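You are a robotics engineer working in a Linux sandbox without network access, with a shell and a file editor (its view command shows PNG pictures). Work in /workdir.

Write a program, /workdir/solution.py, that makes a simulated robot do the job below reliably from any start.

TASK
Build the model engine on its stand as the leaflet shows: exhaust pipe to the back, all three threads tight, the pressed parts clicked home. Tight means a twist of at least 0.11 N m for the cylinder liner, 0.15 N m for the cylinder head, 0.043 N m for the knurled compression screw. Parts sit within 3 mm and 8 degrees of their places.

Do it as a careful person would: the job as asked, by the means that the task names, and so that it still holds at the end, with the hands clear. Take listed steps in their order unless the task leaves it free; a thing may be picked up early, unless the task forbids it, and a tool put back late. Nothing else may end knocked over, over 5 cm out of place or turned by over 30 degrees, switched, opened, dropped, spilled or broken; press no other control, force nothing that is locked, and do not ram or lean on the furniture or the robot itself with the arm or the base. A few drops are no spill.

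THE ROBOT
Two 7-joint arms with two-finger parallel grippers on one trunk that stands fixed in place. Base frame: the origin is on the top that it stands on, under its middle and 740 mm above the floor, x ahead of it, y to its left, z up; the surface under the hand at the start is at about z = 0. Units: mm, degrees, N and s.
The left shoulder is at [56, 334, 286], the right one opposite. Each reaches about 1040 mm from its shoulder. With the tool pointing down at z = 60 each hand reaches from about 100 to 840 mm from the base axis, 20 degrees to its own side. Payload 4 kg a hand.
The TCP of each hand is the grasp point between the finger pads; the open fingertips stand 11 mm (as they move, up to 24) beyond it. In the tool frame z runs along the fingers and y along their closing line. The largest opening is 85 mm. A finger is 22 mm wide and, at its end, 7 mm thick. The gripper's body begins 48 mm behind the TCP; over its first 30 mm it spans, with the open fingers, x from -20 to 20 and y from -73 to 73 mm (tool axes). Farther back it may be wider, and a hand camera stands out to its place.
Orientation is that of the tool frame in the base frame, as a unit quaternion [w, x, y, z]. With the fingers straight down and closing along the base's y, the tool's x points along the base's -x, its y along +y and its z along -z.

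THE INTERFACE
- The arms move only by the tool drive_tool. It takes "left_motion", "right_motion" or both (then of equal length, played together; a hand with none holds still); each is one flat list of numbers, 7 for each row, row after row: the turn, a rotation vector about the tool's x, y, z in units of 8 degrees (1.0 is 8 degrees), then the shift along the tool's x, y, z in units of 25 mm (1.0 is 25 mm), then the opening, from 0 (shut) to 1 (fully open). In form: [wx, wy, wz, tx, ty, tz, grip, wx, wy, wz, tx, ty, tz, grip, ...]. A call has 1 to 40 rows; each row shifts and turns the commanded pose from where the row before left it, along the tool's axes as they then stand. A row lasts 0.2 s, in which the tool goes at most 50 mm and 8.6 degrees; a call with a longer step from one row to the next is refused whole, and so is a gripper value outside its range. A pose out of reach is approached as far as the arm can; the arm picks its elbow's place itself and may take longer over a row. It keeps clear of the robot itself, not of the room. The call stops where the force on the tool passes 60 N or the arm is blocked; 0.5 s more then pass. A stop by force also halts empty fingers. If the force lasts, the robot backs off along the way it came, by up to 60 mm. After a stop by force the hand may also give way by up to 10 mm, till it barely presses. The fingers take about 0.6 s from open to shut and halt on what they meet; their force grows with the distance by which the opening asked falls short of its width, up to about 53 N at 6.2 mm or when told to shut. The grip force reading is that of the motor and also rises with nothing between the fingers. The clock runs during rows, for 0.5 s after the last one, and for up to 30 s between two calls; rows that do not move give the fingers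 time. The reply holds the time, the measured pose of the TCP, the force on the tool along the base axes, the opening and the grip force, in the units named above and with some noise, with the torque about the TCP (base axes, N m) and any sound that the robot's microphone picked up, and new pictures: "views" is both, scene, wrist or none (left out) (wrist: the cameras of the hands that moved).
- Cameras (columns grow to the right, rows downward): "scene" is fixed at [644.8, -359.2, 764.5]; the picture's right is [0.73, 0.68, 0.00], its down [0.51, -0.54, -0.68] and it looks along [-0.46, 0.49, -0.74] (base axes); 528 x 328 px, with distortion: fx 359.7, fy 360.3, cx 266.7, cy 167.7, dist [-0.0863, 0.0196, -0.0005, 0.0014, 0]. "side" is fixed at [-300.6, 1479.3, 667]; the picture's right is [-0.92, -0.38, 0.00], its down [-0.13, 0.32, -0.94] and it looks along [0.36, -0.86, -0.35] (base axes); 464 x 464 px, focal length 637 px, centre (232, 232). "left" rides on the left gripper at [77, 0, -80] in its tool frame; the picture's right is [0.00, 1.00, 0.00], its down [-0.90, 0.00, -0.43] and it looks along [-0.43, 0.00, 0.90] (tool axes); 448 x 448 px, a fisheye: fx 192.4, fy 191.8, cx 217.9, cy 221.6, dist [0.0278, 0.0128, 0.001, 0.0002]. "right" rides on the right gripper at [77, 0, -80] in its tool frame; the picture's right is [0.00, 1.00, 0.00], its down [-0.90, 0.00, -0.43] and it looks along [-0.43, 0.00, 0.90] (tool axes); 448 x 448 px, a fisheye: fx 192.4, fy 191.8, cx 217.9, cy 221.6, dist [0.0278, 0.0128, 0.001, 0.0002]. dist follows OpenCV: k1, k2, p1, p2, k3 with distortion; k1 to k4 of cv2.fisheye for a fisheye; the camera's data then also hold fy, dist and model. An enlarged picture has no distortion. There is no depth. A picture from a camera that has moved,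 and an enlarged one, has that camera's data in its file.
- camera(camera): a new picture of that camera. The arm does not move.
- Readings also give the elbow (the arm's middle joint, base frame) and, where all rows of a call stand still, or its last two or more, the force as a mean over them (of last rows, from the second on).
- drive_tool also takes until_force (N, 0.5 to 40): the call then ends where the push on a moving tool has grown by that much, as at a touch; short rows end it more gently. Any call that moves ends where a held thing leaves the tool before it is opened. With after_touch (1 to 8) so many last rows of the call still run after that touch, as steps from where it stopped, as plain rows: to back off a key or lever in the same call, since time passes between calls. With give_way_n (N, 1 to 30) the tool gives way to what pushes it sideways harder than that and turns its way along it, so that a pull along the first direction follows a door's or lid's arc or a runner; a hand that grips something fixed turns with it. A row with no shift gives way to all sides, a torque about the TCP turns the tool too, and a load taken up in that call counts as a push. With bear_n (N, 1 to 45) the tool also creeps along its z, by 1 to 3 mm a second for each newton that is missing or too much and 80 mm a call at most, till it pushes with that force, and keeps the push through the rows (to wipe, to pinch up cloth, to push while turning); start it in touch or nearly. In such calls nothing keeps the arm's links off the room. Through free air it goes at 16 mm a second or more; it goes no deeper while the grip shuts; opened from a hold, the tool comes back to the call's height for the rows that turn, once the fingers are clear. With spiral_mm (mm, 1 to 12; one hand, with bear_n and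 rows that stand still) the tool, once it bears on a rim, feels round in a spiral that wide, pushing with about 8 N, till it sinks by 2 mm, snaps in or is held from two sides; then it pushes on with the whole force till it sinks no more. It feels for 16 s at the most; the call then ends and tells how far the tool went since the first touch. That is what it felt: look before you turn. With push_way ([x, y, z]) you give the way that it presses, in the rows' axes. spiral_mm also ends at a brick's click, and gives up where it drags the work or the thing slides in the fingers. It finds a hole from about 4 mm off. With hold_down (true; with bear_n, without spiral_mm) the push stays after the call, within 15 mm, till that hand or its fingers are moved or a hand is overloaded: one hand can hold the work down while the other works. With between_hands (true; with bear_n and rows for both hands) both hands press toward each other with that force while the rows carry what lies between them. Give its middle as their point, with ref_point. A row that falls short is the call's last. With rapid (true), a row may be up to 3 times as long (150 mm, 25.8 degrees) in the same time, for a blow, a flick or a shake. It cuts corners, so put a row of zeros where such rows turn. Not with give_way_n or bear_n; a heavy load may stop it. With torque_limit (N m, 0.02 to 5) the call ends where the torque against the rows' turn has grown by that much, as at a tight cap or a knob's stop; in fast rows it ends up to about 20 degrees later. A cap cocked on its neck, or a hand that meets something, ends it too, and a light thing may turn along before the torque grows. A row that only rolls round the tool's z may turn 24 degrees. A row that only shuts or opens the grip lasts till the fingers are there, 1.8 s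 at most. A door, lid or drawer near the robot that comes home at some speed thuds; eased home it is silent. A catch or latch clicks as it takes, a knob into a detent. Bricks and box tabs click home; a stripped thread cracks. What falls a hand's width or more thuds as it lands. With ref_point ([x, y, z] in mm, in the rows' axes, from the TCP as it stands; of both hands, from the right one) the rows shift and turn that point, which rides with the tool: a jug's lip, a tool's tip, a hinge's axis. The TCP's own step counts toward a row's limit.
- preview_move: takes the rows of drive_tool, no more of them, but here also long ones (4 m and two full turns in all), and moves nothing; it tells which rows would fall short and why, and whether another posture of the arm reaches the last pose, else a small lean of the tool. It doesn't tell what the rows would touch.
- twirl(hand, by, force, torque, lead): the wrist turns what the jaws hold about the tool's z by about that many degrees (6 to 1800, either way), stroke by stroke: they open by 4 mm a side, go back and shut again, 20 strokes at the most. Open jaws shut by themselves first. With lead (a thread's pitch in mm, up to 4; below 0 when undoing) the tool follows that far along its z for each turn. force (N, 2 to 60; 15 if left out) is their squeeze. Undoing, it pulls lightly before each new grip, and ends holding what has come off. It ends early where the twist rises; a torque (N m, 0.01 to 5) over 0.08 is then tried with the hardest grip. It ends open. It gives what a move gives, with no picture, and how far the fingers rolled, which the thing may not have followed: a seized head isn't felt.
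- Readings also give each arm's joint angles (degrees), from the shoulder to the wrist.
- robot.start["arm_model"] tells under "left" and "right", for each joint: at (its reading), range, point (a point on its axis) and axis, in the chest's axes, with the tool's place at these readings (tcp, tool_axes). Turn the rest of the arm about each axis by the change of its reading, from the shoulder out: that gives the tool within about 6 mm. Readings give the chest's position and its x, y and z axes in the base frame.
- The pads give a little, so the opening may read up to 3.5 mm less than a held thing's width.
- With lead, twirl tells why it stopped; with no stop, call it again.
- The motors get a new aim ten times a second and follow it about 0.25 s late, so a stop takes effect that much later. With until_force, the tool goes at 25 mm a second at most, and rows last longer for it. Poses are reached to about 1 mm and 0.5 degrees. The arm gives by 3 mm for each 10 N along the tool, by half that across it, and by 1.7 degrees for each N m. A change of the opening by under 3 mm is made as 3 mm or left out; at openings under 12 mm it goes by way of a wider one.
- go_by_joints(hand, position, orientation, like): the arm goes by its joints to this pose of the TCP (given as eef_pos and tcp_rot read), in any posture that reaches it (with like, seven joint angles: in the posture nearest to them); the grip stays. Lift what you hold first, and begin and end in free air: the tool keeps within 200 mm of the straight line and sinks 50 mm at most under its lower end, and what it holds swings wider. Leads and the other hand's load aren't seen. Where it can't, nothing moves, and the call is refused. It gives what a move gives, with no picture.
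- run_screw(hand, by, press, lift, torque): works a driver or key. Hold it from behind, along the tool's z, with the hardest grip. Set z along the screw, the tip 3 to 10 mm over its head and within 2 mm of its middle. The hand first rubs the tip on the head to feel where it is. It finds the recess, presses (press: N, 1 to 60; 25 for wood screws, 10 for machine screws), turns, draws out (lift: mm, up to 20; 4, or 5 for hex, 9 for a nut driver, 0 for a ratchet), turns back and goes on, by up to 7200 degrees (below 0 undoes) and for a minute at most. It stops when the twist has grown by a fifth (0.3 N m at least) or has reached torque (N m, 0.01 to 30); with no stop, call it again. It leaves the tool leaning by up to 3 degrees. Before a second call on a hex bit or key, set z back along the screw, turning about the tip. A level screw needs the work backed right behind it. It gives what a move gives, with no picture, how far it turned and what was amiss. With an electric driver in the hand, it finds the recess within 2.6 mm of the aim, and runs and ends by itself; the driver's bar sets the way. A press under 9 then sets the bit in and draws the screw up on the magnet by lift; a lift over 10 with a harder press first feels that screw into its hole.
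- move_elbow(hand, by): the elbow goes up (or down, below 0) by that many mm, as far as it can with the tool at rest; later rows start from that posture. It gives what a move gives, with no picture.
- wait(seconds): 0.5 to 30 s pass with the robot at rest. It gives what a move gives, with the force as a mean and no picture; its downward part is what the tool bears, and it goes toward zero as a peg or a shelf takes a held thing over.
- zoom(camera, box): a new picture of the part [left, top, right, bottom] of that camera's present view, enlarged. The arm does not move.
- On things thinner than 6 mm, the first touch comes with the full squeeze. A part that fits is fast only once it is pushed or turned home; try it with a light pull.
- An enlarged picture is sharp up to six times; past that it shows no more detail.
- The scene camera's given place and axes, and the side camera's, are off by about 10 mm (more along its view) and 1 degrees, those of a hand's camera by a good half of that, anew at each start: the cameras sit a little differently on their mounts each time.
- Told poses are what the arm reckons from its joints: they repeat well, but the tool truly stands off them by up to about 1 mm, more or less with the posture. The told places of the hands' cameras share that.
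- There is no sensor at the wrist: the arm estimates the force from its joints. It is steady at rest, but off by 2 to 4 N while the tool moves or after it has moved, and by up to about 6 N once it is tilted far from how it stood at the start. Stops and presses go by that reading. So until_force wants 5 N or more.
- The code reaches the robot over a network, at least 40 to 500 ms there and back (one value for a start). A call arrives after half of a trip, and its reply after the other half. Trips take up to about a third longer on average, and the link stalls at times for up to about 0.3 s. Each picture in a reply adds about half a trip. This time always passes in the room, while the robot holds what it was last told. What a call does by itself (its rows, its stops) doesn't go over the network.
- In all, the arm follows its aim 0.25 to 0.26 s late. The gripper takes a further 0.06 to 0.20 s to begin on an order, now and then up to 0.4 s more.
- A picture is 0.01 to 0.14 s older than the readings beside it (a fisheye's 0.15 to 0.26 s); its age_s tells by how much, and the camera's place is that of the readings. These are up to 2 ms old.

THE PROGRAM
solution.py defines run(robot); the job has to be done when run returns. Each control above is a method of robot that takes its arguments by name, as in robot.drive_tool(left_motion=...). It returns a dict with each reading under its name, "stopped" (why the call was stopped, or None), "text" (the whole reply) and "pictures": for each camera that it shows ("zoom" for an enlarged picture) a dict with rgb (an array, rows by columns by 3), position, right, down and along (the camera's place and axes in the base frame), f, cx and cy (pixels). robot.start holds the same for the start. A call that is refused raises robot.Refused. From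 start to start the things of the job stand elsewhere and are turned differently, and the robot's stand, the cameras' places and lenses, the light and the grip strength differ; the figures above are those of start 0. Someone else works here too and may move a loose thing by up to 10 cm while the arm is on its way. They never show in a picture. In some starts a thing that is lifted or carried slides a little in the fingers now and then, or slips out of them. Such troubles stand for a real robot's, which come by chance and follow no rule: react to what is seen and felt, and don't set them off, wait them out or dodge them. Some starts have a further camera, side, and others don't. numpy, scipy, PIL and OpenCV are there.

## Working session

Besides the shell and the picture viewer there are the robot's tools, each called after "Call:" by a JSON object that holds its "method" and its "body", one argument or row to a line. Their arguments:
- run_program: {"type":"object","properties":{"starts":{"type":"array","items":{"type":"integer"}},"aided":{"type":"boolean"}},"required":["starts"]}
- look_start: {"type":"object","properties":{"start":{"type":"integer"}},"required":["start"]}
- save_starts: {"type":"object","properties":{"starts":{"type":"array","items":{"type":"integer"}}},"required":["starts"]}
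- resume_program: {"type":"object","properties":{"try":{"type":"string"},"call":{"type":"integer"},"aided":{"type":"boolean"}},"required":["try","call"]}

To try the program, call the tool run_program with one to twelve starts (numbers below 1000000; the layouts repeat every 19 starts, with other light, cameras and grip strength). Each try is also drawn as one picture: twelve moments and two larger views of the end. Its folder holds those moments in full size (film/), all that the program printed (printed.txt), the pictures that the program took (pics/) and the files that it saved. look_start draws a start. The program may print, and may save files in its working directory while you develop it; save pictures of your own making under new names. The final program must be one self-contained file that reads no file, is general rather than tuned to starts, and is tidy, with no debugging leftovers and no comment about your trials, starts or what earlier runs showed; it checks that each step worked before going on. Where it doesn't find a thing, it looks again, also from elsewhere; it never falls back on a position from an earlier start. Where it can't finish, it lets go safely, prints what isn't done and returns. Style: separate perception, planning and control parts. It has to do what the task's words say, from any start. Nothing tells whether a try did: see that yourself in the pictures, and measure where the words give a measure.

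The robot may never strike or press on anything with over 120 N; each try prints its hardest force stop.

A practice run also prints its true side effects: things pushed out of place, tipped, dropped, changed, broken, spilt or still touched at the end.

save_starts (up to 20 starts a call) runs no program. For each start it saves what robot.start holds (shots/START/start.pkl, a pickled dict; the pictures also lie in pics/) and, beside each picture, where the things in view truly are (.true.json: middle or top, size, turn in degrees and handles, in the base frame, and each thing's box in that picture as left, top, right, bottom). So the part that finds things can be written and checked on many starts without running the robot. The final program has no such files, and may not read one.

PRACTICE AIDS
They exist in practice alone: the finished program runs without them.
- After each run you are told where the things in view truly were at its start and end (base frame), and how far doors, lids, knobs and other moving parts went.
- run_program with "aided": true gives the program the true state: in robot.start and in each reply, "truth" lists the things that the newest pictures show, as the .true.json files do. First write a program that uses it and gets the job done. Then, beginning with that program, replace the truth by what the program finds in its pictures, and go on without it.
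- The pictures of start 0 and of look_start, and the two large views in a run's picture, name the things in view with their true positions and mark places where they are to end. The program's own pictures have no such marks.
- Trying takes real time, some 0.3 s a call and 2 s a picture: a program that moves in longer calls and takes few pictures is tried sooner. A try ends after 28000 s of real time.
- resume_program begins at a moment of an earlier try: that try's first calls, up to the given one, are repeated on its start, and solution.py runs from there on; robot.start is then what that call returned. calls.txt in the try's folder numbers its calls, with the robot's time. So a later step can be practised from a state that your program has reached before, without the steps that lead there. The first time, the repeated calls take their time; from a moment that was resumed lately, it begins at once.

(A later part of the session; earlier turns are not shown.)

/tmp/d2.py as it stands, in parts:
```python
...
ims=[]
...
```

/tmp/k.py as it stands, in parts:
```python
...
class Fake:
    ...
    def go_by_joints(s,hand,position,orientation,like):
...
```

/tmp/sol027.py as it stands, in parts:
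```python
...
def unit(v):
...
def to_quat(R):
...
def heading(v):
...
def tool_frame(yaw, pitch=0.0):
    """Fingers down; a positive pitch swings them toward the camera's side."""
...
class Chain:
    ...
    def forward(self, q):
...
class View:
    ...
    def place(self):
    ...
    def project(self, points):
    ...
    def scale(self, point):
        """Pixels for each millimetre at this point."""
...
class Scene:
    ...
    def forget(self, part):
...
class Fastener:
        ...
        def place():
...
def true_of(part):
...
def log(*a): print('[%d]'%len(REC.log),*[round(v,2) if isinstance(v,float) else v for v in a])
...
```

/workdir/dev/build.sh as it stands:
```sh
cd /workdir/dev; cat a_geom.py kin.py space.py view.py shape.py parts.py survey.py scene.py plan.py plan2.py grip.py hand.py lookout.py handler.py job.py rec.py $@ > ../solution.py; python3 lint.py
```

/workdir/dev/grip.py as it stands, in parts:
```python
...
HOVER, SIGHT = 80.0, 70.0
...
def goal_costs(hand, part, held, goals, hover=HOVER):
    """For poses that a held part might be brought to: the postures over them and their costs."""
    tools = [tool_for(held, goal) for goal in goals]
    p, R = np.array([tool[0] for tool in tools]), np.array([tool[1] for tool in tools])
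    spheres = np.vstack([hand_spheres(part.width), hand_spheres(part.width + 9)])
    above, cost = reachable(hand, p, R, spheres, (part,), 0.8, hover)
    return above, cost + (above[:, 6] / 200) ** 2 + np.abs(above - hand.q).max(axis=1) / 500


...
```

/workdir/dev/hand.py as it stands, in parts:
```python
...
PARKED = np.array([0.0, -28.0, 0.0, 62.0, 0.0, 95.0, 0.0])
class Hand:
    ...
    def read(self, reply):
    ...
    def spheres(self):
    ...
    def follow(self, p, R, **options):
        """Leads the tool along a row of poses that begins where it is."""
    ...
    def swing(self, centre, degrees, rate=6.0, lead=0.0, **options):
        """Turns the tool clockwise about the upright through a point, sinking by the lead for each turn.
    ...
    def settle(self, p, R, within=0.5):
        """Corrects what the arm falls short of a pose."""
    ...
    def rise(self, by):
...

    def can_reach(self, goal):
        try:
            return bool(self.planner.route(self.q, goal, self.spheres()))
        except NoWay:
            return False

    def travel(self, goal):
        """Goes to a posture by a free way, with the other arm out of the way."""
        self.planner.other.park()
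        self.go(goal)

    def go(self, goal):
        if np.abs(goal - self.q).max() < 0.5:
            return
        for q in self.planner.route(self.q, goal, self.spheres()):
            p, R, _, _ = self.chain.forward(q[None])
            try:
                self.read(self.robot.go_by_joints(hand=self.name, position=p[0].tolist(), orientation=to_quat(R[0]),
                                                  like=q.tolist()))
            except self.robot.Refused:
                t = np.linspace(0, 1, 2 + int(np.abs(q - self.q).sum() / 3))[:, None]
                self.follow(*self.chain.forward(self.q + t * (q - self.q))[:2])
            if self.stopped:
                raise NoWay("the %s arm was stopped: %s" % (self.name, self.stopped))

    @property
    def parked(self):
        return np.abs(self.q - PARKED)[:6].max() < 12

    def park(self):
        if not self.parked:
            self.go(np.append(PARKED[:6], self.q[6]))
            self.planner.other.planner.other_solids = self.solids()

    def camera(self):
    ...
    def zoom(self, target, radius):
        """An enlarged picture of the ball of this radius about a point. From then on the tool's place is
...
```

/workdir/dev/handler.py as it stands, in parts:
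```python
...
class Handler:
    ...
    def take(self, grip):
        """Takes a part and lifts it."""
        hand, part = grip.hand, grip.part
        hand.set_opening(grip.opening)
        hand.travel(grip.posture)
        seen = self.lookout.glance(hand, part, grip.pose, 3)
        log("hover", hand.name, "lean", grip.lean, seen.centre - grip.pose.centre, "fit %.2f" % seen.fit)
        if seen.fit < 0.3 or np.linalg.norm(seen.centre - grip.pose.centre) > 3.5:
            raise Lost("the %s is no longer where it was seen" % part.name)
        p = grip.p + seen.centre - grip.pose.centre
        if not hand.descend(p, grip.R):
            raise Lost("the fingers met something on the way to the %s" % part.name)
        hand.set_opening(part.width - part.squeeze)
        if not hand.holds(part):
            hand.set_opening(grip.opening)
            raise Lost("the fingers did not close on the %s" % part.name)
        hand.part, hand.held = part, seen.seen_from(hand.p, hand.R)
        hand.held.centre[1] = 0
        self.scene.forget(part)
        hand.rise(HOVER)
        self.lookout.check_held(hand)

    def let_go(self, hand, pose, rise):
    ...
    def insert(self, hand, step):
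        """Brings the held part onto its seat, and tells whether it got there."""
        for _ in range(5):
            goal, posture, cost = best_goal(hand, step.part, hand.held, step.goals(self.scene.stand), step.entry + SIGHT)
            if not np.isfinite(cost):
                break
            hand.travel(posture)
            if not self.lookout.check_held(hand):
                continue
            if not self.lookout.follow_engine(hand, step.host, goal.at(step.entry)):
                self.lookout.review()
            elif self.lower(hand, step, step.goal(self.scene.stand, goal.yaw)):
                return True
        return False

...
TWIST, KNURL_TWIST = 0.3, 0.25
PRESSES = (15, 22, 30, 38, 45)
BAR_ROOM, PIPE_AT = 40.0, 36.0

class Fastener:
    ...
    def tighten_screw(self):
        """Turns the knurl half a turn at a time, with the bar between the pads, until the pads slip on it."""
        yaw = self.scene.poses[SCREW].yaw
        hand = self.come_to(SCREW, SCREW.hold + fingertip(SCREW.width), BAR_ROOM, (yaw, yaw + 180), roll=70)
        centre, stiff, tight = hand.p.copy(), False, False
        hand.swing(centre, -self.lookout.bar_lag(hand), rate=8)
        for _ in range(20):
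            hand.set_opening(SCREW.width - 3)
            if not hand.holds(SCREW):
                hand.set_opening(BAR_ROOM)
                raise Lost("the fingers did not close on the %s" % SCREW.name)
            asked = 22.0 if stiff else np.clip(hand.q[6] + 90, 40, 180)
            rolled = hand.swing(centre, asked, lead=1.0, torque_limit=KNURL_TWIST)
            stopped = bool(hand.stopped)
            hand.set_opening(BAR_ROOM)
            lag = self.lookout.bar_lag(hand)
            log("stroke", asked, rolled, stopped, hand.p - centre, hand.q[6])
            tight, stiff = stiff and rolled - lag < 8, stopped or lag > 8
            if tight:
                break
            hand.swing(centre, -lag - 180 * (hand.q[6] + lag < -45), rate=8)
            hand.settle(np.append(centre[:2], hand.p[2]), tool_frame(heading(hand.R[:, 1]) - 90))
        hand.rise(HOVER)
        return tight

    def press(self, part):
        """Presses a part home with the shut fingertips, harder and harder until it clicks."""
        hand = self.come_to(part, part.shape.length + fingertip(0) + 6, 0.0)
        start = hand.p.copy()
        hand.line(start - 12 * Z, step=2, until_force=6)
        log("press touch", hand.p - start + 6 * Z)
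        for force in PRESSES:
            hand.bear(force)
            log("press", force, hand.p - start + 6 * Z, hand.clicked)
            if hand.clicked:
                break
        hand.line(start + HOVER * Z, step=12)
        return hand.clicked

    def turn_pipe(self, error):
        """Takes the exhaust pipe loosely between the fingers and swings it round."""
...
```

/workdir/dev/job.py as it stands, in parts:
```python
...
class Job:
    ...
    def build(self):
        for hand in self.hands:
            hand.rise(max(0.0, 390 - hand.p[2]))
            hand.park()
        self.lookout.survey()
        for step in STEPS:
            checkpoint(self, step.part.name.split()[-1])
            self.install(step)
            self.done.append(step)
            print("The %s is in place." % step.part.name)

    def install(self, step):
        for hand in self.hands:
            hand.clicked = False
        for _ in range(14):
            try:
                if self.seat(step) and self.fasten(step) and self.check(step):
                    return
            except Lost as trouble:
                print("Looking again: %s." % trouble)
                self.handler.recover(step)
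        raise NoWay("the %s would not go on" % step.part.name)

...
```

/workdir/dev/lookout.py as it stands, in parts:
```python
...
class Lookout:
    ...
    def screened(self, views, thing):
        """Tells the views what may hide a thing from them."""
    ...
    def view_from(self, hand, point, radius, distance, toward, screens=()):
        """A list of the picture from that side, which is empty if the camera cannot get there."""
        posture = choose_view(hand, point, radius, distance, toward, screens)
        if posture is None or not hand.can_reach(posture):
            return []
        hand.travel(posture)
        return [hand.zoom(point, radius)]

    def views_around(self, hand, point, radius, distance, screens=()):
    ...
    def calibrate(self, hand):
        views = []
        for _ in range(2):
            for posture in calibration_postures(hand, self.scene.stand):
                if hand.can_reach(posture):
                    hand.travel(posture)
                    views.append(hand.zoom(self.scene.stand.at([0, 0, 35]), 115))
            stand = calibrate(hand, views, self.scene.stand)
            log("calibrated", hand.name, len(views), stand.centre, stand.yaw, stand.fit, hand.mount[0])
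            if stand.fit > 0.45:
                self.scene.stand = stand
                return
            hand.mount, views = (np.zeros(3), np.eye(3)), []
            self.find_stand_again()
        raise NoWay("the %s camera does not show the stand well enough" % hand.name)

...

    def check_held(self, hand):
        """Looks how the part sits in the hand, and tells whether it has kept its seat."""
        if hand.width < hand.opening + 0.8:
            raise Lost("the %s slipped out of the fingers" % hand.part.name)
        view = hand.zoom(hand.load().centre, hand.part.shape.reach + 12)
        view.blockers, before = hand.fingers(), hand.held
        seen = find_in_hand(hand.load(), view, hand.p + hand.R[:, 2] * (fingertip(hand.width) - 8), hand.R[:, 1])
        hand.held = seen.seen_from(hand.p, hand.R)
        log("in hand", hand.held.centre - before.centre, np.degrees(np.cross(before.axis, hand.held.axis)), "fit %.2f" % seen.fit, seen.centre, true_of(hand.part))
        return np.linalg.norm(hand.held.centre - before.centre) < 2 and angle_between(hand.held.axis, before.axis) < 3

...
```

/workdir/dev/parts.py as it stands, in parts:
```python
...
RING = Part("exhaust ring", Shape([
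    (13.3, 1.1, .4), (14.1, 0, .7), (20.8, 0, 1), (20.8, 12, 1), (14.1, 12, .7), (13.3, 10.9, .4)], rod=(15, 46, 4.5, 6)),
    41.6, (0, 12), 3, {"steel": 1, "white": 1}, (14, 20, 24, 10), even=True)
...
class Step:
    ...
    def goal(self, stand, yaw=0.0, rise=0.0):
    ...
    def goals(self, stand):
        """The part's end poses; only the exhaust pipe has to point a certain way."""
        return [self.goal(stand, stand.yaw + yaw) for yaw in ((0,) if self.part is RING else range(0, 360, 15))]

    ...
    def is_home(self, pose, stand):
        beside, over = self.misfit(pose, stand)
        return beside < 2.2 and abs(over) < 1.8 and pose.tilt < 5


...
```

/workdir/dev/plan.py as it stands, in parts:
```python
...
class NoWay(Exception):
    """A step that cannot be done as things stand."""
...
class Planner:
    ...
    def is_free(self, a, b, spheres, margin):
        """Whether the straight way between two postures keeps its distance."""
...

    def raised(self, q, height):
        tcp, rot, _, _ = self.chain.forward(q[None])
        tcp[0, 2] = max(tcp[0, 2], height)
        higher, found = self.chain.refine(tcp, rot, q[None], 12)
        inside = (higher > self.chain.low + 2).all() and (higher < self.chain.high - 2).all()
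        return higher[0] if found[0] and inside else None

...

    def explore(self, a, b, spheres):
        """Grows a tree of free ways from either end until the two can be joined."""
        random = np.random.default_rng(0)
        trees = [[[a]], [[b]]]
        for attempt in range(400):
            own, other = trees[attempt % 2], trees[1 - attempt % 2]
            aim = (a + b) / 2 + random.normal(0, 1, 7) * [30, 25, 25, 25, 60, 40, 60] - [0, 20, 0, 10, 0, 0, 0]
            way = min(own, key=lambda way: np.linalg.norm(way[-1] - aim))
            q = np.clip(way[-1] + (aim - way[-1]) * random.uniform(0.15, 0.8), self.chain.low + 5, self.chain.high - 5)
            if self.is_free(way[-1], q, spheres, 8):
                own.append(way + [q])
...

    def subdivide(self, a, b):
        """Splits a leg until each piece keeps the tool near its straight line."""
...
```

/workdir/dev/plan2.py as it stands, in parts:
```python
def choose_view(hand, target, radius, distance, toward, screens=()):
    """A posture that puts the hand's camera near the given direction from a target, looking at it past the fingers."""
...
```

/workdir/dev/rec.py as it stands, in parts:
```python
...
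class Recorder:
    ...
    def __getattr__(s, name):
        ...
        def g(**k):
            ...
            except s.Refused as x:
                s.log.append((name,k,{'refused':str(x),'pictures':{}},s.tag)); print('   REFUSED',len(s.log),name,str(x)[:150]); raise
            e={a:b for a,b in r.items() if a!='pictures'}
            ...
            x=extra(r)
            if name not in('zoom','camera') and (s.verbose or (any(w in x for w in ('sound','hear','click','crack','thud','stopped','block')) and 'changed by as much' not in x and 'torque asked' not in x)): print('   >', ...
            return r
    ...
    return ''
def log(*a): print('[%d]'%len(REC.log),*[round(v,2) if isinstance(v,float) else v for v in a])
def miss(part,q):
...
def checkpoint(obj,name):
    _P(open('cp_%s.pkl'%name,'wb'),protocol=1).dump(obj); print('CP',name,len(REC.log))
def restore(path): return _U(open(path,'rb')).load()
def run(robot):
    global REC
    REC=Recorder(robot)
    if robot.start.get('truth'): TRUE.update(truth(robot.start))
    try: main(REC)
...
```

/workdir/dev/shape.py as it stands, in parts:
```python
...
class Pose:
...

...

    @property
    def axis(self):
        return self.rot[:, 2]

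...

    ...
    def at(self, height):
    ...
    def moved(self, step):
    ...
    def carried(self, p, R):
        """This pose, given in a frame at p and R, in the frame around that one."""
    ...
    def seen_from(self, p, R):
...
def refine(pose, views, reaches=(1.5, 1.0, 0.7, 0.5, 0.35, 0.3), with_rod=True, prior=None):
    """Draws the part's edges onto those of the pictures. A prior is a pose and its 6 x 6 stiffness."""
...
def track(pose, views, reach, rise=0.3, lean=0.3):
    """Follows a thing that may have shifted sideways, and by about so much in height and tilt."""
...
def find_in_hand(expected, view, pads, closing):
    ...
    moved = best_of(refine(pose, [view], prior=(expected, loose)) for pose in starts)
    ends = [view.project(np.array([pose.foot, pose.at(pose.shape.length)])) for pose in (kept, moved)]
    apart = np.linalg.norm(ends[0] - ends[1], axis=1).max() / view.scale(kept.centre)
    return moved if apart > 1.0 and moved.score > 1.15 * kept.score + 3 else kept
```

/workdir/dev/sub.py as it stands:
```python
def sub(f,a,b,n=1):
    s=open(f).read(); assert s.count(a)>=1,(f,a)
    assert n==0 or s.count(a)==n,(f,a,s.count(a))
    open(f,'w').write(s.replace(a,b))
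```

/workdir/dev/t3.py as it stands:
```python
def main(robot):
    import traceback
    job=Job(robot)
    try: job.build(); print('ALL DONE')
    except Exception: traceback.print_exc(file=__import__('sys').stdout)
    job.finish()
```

View /tmp/v.png

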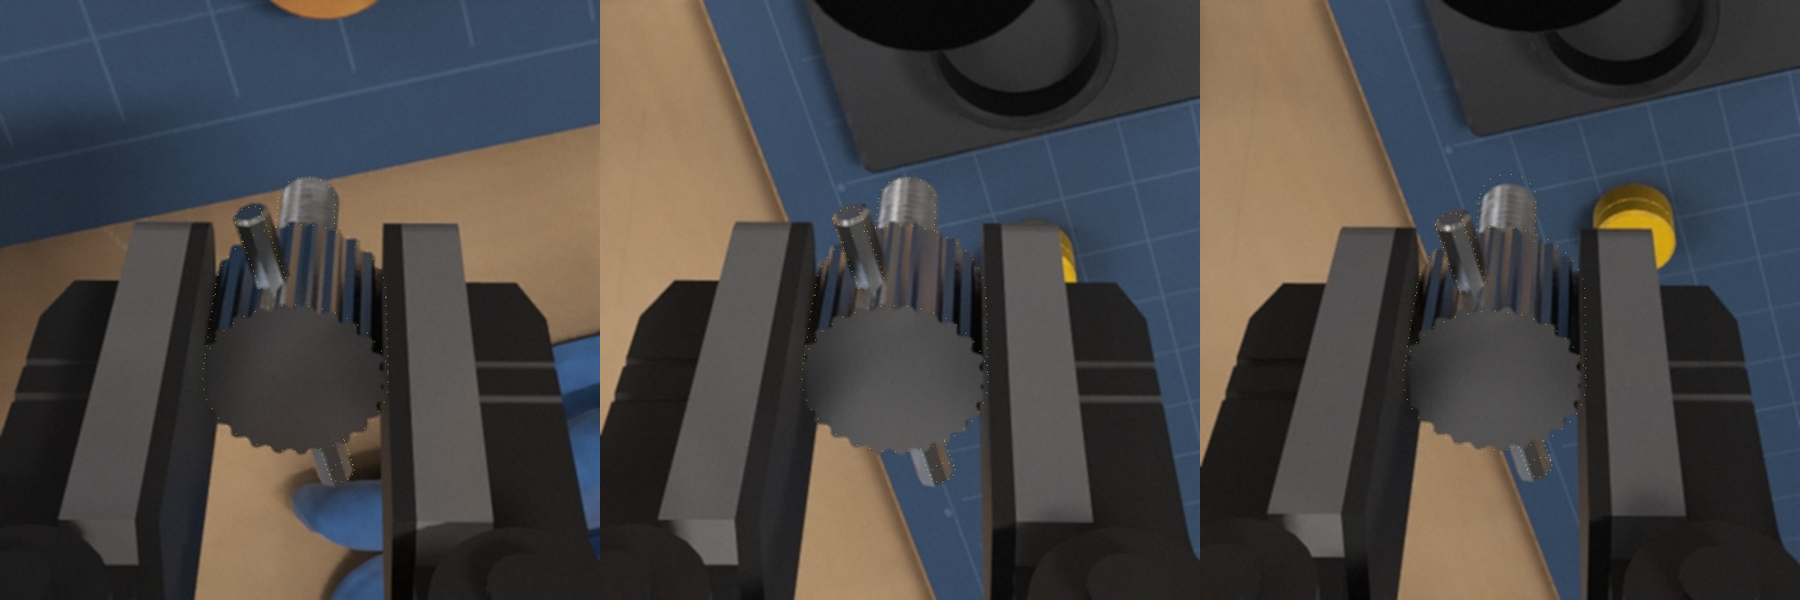

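```bash
cd /workdir/dev; python3 - <<'E'
from sub import sub
sub('shape.py','''    ends = [view.project(np.array([pose.foot, pose.at(pose.shape.length)])) for pose in (kept, moved)]
    apart = np.linalg.norm(ends[0] - ends[1], axis=1).max() / view.scale(kept.centre)
    return moved if apart > 1.0 and moved.score > 1.15 * kept.score + 3 else kept
''','''    ends = np.array([view.project(np.array([pose.foot, pose.at(pose.shape.length)])) for pose in (expected, kept, moved)])
    _, kept_is_off, moved_is_off = np.linalg.norm(ends - ends[0], axis=2).max(axis=1) > view.scale(kept.centre)
    return moved if moved_is_off and moved.score > (0.8 if kept_is_off else 1.2) * kept.score else kept
''')
s=open('plan.py').read()
i=s.index('    def raised(self'); j=s.index('    def explore(')
s=s[:i]+'''    def straightened(self, a, b, height):
        """Five postures from a to b with the tool on a straight line, at least so high; None for those out of reach."""
        t = np.linspace(0, 1, 5)[:, None]
        tcp, rot, _, _ = self.chain.forward(a + t * (b - a))
        line = np.maximum(tcp[0] + t * (tcp[-1] - tcp[0]), [-np.inf, -np.inf, height])
        q, found = self.chain.refine(line, rot, a + t * (b - a), 12)
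        found &= ((q > self.chain.low + 2) & (q < self.chain.high - 2)).all(axis=1)
        return [posture if good else None for posture, good in zip(q, found)]

    def effort(self, legs):
        """Short, low ways with few stops take the least."""
        t = np.linspace(0, 1, 7)[:, None]
        tcp = self.chain.forward(np.vstack([u + t * (v - u) for u, v in legs]))[0]
        return np.linalg.norm(np.diff(tcp, axis=0), axis=1).sum() + tcp[:, 2].max() + 35 * len(legs)

    def route(self, a, b, spheres):
        """Postures to pass through on the way from a to b."""
        options = [[]]
        for height in (0, 160, 210, 280, 360):
            up, first, middle, last, down = self.straightened(a, b, height)
            options += [[up], [middle], [down], [up, down], [up, middle, down], [up, first, middle, last, down]]
            options += [[up, np.array([via[0], 10, 0, 85, 0, 80, via[6]]), down] for via in (a, (a + b) / 2, b)]
        ways = sorted(([(u, v) for u, v in zip([a] + stops, stops + [b]) if np.abs(u - v).max() > 0.01]
                       for stops in options if all(q is not None for q in stops)), key=self.effort)
        for margin in (20, 8):
            for legs in ways:
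                if all(self.is_free(u, v, spheres, margin) for u, v in legs):
                    return [q for u, v in legs for q in self.subdivide(u, v)]
        stops = self.explore(a, b, spheres)
        return [q for u, v in zip(stops, stops[1:]) for q in self.subdivide(u, v)]

'''+s[j:]
open('plan.py','w').write(s)
sub('plan2.py','''        if posture is None''','''        if posture is None''',0) if 0 else None
sub('lookout.py','''        posture = choose_view(hand, point, radius, distance, toward, screens)
        if posture is None or not hand.can_reach(posture):
            return []
        hand.travel(posture)
        return [hand.zoom(point, radius)]
''','''        posture = choose_view(hand, point, radius, distance, toward, screens)
        return [hand.zoom(point, radius)] if posture is not None and hand.try_travel(posture) else []
''')
sub('lookout.py','''                if hand.can_reach(posture):
                    hand.travel(posture)
                    views''','''                if hand.try_travel(posture):
                    views''')
s=open('hand.py').read()
i=s.index('    def can_reach('); j=s.index('    @property\n    def parked')
s=s[:i]+'''    def travel(self, goal):
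        """Goes to a posture by a free way, with the other arm out of the way."""
        self.planner.other.park()
        self.go(self.planner.route(self.q, goal, self.spheres()))

    def try_travel(self, goal):
        """Tells whether there is a way to a posture, and takes it if so."""
        try:
            stops = self.planner.route(self.q, goal, self.spheres())
        except NoWay:
            return False
        self.planner.other.park()
        self.go(stops)
        return True

    def go(self, stops):
        for q in stops:
            p, R, _, _ = self.chain.forward(q[None])
            try:
                self.read(self.robot.go_by_joints(hand=self.name, position=p[0].tolist(), orientation=to_quat(R[0]),
                                                  like=q.tolist()))
            except self.robot.Refused:
                t = np.linspace(0, 1, 2 + int(np.abs(q - self.q).sum() / 3))[:, None]
                self.follow(*self.chain.forward(self.q + t * (q - self.q))[:2])
            if self.stopped:
                raise NoWay("the %s arm was stopped: %s" % (self.name, self.stopped))

'''+s[j:]
s=s.replace("self.go(np.append(PARKED[:6], self.q[6]))","self.go(self.planner.route(self.q, np.append(PARKED[:6], self.q[6]), self.spheres()))")
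open('hand.py','w').write(s)
sub('plan.py','''        options = [[]]
''','''        if np.abs(b - a).max() < 0.5:
            return []
        options = [[]]
''')
sub('grip.py','''np.abs(above - hand.q).max(axis=1) / 500''','''np.abs(above - hand.q).sum(axis=1) / 400''')
# goals at rest
sub('parts.py','''        """The part's end poses; only the exhaust pipe has to point a certain way."""
        return [self.goal(stand, stand.yaw + yaw) for yaw in ((0,) if self.part is RING else range(0, 360, 15))]''','''        """The poses in which the part may be let go; only the exhaust pipe has to point a certain way."""
        return [self.goal(stand, stand.yaw + yaw, self.rest) for yaw in ((0,) if self.part is RING else range(0, 360, 15))]''')
sub('parts.py','beside < 2.2 and abs(over) < 1.8 and pose.tilt < 5','beside < 2.8 and abs(over) < 2.6 and pose.tilt < 6')
sub('handler.py','goal.at(step.entry))','goal.at(step.entry - step.rest))')
sub('handler.py','''        hand.part, hand.held = part, seen.seen_from(hand.p, hand.R)
        hand.held.centre[1] = 0
        self.scene.forget(part)
        hand.rise(HOVER)
        self.lookout.check_held(hand)
''','''        hand.held, hand.part = self.lookout.gripped(hand, part, seen), part
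        self.scene.forget(part)
        hand.rise(HOVER)
''')
sub('lookout.py','''    def check_held(self, hand):''','''    def gripped(self, hand, part, pose):
        """How a part sits between the pads that have just closed on it, in the tool's frame."""
        pose = pose.seen_from(hand.p, hand.R)
        pose = pose.moved(np.append(-pose.centre[1] * Y, np.cross(pose.axis, unit(pose.axis * [1, 0, 1]))))
        view = hand.zoom(hand.p + hand.R @ pose.centre, part.shape.reach + 12)
        seen = track(pose.carried(hand.p, hand.R), self.screened([view], part), 2, 0.3, 0.8).seen_from(hand.p, hand.R)
        log("gripped", seen.centre - pose.centre, np.degrees(np.cross(pose.axis, seen.axis)), hand.p + hand.R @ seen.centre, true_of(part))
        return seen

    def check_held(self, hand):''')
sub('handler.py','''            asked = 22.0 if stiff else np.clip(hand.q[6] + 90, 40, 180)
            rolled = hand.swing(centre, asked, lead=1.0, torque_limit=KNURL_TWIST)
            stopped = bool(hand.stopped)
''','''            if stiff:
                rolled = hand.swing(centre, BAR_PLAY, lead=1.0)
            else:
                rolled = hand.swing(centre, np.clip(hand.q[6] + 90, 40, 180), lead=1.0, torque_limit=KNURL_TWIST)
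            stopped = bool(hand.stopped)
''')
sub('handler.py','''            log("stroke", asked, rolled, stopped, hand.p - centre, hand.q[6])
            tight, stiff = stiff and rolled - lag < 8, stopped or lag > 8
''','''            log("stroke", rolled, stopped, hand.p - centre, hand.q[6])
            tight, stiff = stiff and lag > rolled - 8, stopped or lag > 8
''')
sub('handler.py','''            hand.settle(np.append(centre[:2], hand.p[2]), tool_frame(heading(hand.R[:, 1]) - 90))''','''            centre[2] = max(centre[2] - (rolled - lag) / 360, lowest)
            hand.settle(centre, tool_frame(heading(hand.R[:, 1]) - 90))''')
sub('handler.py','''        centre, stiff, tight = hand.p.copy(), False, False
''','''        centre, lowest, stiff, tight = hand.p.copy(), hand.p[2] - 3, False, False
''')
sub('handler.py','BAR_ROOM, PIPE_AT = 40.0, 36.0','BAR_ROOM, BAR_PLAY, PIPE_AT = 40.0, 22.0, 36.0')
sub('handler.py','''            if hand.clicked:
                break
        hand.line(start''','''            if hand.clicked:
                break
        else:
            hand.line(hand.p - LAST_PUSH * Z, step=1.5)
            log("last push", hand.p - start + 6 * Z, hand.clicked, hand.stopped)
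        hand.line(start''')
sub('handler.py','PRESSES = (15, 22, 30, 38, 45)','PRESSES, LAST_PUSH = (15, 22, 30, 38, 45), 17.0')
E
sh build.sh t3.py; python3 /tmp/d2.py | awk -F'|' '{print $1,$2,$3}' | cut -c1-130 | awk 'NR%2'; python3 hist.py ../runs/027_start100 644 652 | cut -c1-200
```

```text
unknown attrs ['Pickler', 'Unpickler', '__module__', 'drive_tool', 'go_by_joints', 'print_exc', 'stdout']
unused ['restore', 'run', 'time'] ['persistent_id', 'persistent_load']
74  liner [-0.3  0.1 -0.1] -0.1 0.75   slid [-0.3  0.6 -0.1]  0.1   turned [-0.3  0.1 -0.2] -0.7 
118  liner [0.1 0.1 0.2] -0.1 0.68   slid [0.1 0.1 0.2] -0.1   turned [0.1 0.1 0.1] -0.7 
141  liner [ 0.3 -0.2 -0. ]  0.2 0.59   slid [ 0.4 -0.2 -0.1]  0.3   turned [ 0.4 -0.2 -0. ]  0.3 
187 t ring [-0.2 -0.  -0.3] -0.3 0.57   slid [ 0.1 -0.  -0.8]  0.3   turned [-0.1 -0.  -0.6] -0.1 
224 jacket [ 0.1  0.  -0.2]  0.0 0.87   slid [ 0.2  0.  -0.3]  0.1   turned [ 0.2  0.  -0.3]  0.0 
262 piston [-0.1 -0.  -0.3] -0.2 0.86   slid [ 0.1 -0.1 -0.6] -0.4   turned [-0.1 -0.1 -0.4] -0.8 
284 piston [ 0.   0.1 -0. ] -0.0 0.90   slid [ 0.1  0.1 -0.2] -0.0   turned [-0.   0.1 -0. ] -0.4 
348 r head [0.5 0.1 0.2]  0.3 0.78   slid [0.5 0.1 0.2]  0.4   turned [0.5 0.1 0.3]  0.3 
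399  screw [ 0.  -0.1 -0. ] -0.0 0.53   slid [ 0.1 -0.1 -0.2] -0.4   turned [-0.2 -0.1  0.1] -1.2 
403  screw [ 0.  -0.   0.1] -0.1 0.56   slid [-0.2 -0.   0.1] -1.8   turned [-0.7 -0.   0.4] -2.7 
520 enturi [-0.  -0.2  0. ]  0.1 0.85   slid [ 2.4 -0.2 -2.9]  0.3   turned [-0.4 -0.2  0.3] -0.3 
562 enturi [-0.2  0.2 -0.2]  0.1 0.74   slid [ 0.1  0.2 -0.6] -0.1   turned [-0.   0.2 -0.5] -0.3 
605 filter [-0.5  0.  -0.3] -0.2 0.64   slid [-0.1 -0.1 -0.9] -1.0   turned [-0.3  0.1 -0.7] -1.4 
666 l tank [-0.1 -0.2 -0.1]  0.1 0.68   slid [-0.  -0.2 -0.2]  0.1   turned [-0.1 -0.2 -0.2]  0.1 
711 nk cap [ 0.2 -0.3  0.1]  0.1 0.86   slid [ 0.2 -0.3  0.2]  0.2   turned [ 0.  -0.4  0.4] -0.1 
78  liner [ 0.4 -0.1  0.4] -0.2 0.70   slid [ 0.2 -0.1  0.6] -0.3   turned [ 0.2 -0.1  0.8] -0.4 
109  liner [-0.2  0.1  0.1] -0.1 0.59   slid [-0.2  0.1  0.1] -0.2   turned [-0.2  0.1  0.1]  0.0 
148  liner [ 0.1 -0.3  0.1]  0.2 0.49   slid [ 0.1 -0.3  0.1]  0.4   turned [ 0.2 -0.3 -0.1]  0.4 
182  liner [-0.  -0.   0.1] -0.3 0.71   slid [-0.1 -0.   0. ] -0.4   turned [-0.2 -0.   0.1] -0.5 
210  liner [-0.1  0.   0.1]  0.2 0.65   slid [-0.  0.  0.]  0.3   turned [-0.1  0.   0.1]  0.3 
261 t ring [ 0.2 -0.2  0. ] -0.2 0.43   slid [ 0.2 -0.2  0.2] -2.3   turned [-0.1 -0.2  0.6] -2.8 
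294 jacket [ 0.6  0.  -0.1] -0.4 0.84   slid [ 0.6  0.1 -0.2] -0.5   turned [ 0.6  0.  -0.1] -0.6 
324 piston [0.1 0.  0.2] -0.1 0.88   slid [0.  0.  0.3] -0.4   turned [-0.2  0.   0.6] -0.8 
372 r head [-0.6  0.1 -0.5] -0.4 0.70   slid [-0.5  0.1 -1. ]  1.3   turned [-0.5  0.1 -0.9]  1.1 
420  screw [-0.1  0.1 -0.1]  0.0 0.54   slid [ 0.1  0.1 -0.4]  0.0   turned [-0.4  0.1 -0. ] -1.2 
424  screw [-0.  -0.2 -0.1]  0.0 0.51   slid [ 0.3 -0.2 -0.4]  0.7   turned [-0.  -0.2 -0.1] -0.2 
428  screw [ 0.  -0.1 -0. ] -0.1 0.45   slid [ 0.1 -0.1 -0.1]  0.2   turned [-0.4 -0.1 -0. ] -1.7 
524 enturi [0.1 0.1 0.2]  0.2 0.77   slid [0.  0.1 0.5]  1.2   turned [-0.1  0.1  0.6]  0.6 
552 enturi [ 0.3 -0.1  0.4]  0.1 0.58   slid [ 2.8 -0.1 -2.7]  0.2   turned [-0.8 -0.1  2.3]  0.6 
580 enturi [0.1 0.  0.1]  0.0 0.75   slid [0.  0.  0.2]  0.4   turned [-0.1  0.   0.3]  0.2 
626 filter [-0.5  0.1 -0.1] -0.2 0.55   slid [-0.3  0.1 -0.4] -0.7   turned [-0.4  0.1 -0.3] -1.6 
675 l tank [-0.3  0.1 -0.1]  0.0 0.61   slid [-0.2  0.1 -0.3] -0.1   turned [-0.3  0.1 -0.2] -0.2 
715 nk cap [-0.1 -0.   0.1]  0.1 0.90   slid [-0.1 -0.   0.1]  0.4   turned [-0.2 -0.   0.2]  0.0 
644 drive l t1779 [225.5  63.5 142.1] F [0.5 0.4 0.3] Tz -0.310 w 0.0 1  
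645 drive l t1780 [224.   63.4 142.8] F [ 1.6  1.3 -0.7] Tz -0.220 w 0.0 1  
646 drive l t1782 [224.5  63.2 135.7] F [-1.1 -0.3  4.1] Tz -0.210 w 0.0 7 {'until_force': 6} stopped in row 6 (left hand): the force on the tool changed by as much
647 drive l t1784 [224.9  62.6 135.2] F [-2.3  1.9 15.9] Tz -0.190 w 0.0 4 {'bear_n': 15, 'push_way': [0.002826848064408186, 1.9977724836806477e-06, 0.999996004455033]} 
648 drive l t1785 [224.9  62.6 135.2] F [-2.2  2.3 20.7] Tz -0.210 w 0.0 4 {'bear_n': 22, 'push_way': [0.002826848064408186, 1.9977724836806477e-06, 0.999996004455033]} 
649 drive l t1787 [225.2  62.  134.8] F [-2.5  3.3 29.6] Tz -0.200 w 0.0 4 {'bear_n': 30, 'push_way': [-1.9977724836806477e-06, 0.002826848064408186, 0.999996004455033]} 
650 drive l t1788 [225.3  62.  134.4] F [-3.2  4.1 38.1] Tz -0.200 w 0.0 4 {'bear_n': 38, 'push_way': [-1.9977724836806477e-06, 0.002826848064408186, 0.999996004455033]} 
651 drive l t1790 [223.1  65.2 209.5] F [-1.3 -1.5 -1. ] Tz -0.520 w 0.0 8  
652 go_by l t1793 [232.2 -28.6 274.2] F [-1.5 -0.1  0. ] Tz -0.270 w 0.0   
```

```bash
cd /workdir/dev; python3 - <<'E'
from sub import sub
s=open('rec.py').read()
s=s.replace("print('   REFUSED'","note('   REFUSED'").replace("print('   >'","note('   >'").replace("def log(*a): print(","def log(*a): note(").replace("print('CP'","note('CP'")
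s=s.replace("TRUE={}\n","TRUE={}\nTRACE=[None]\ndef note(*a): print(*a,file=TRACE[0],flush=True)\n")
s=s.replace("    global REC\n","    global REC\n    TRACE[0]=open('trace.txt','w')\n")
open('rec.py','w').write(s)
sub('job.py','''            print("The %s is in place." % step.part.name)
''','')
sub('job.py','''                print("Looking again: %s." % trouble)
''','''                print("Looking again: %s." % trouble)
                log("LOST", trouble)
''')
E
sh build.sh t3.py
```

```text
unknown attrs ['Pickler', 'Unpickler', '__module__', 'drive_tool', 'go_by_joints', 'print_exc', 'stdout']
unused ['restore', 'run', 'time'] ['persistent_id', 'persistent_load']
```

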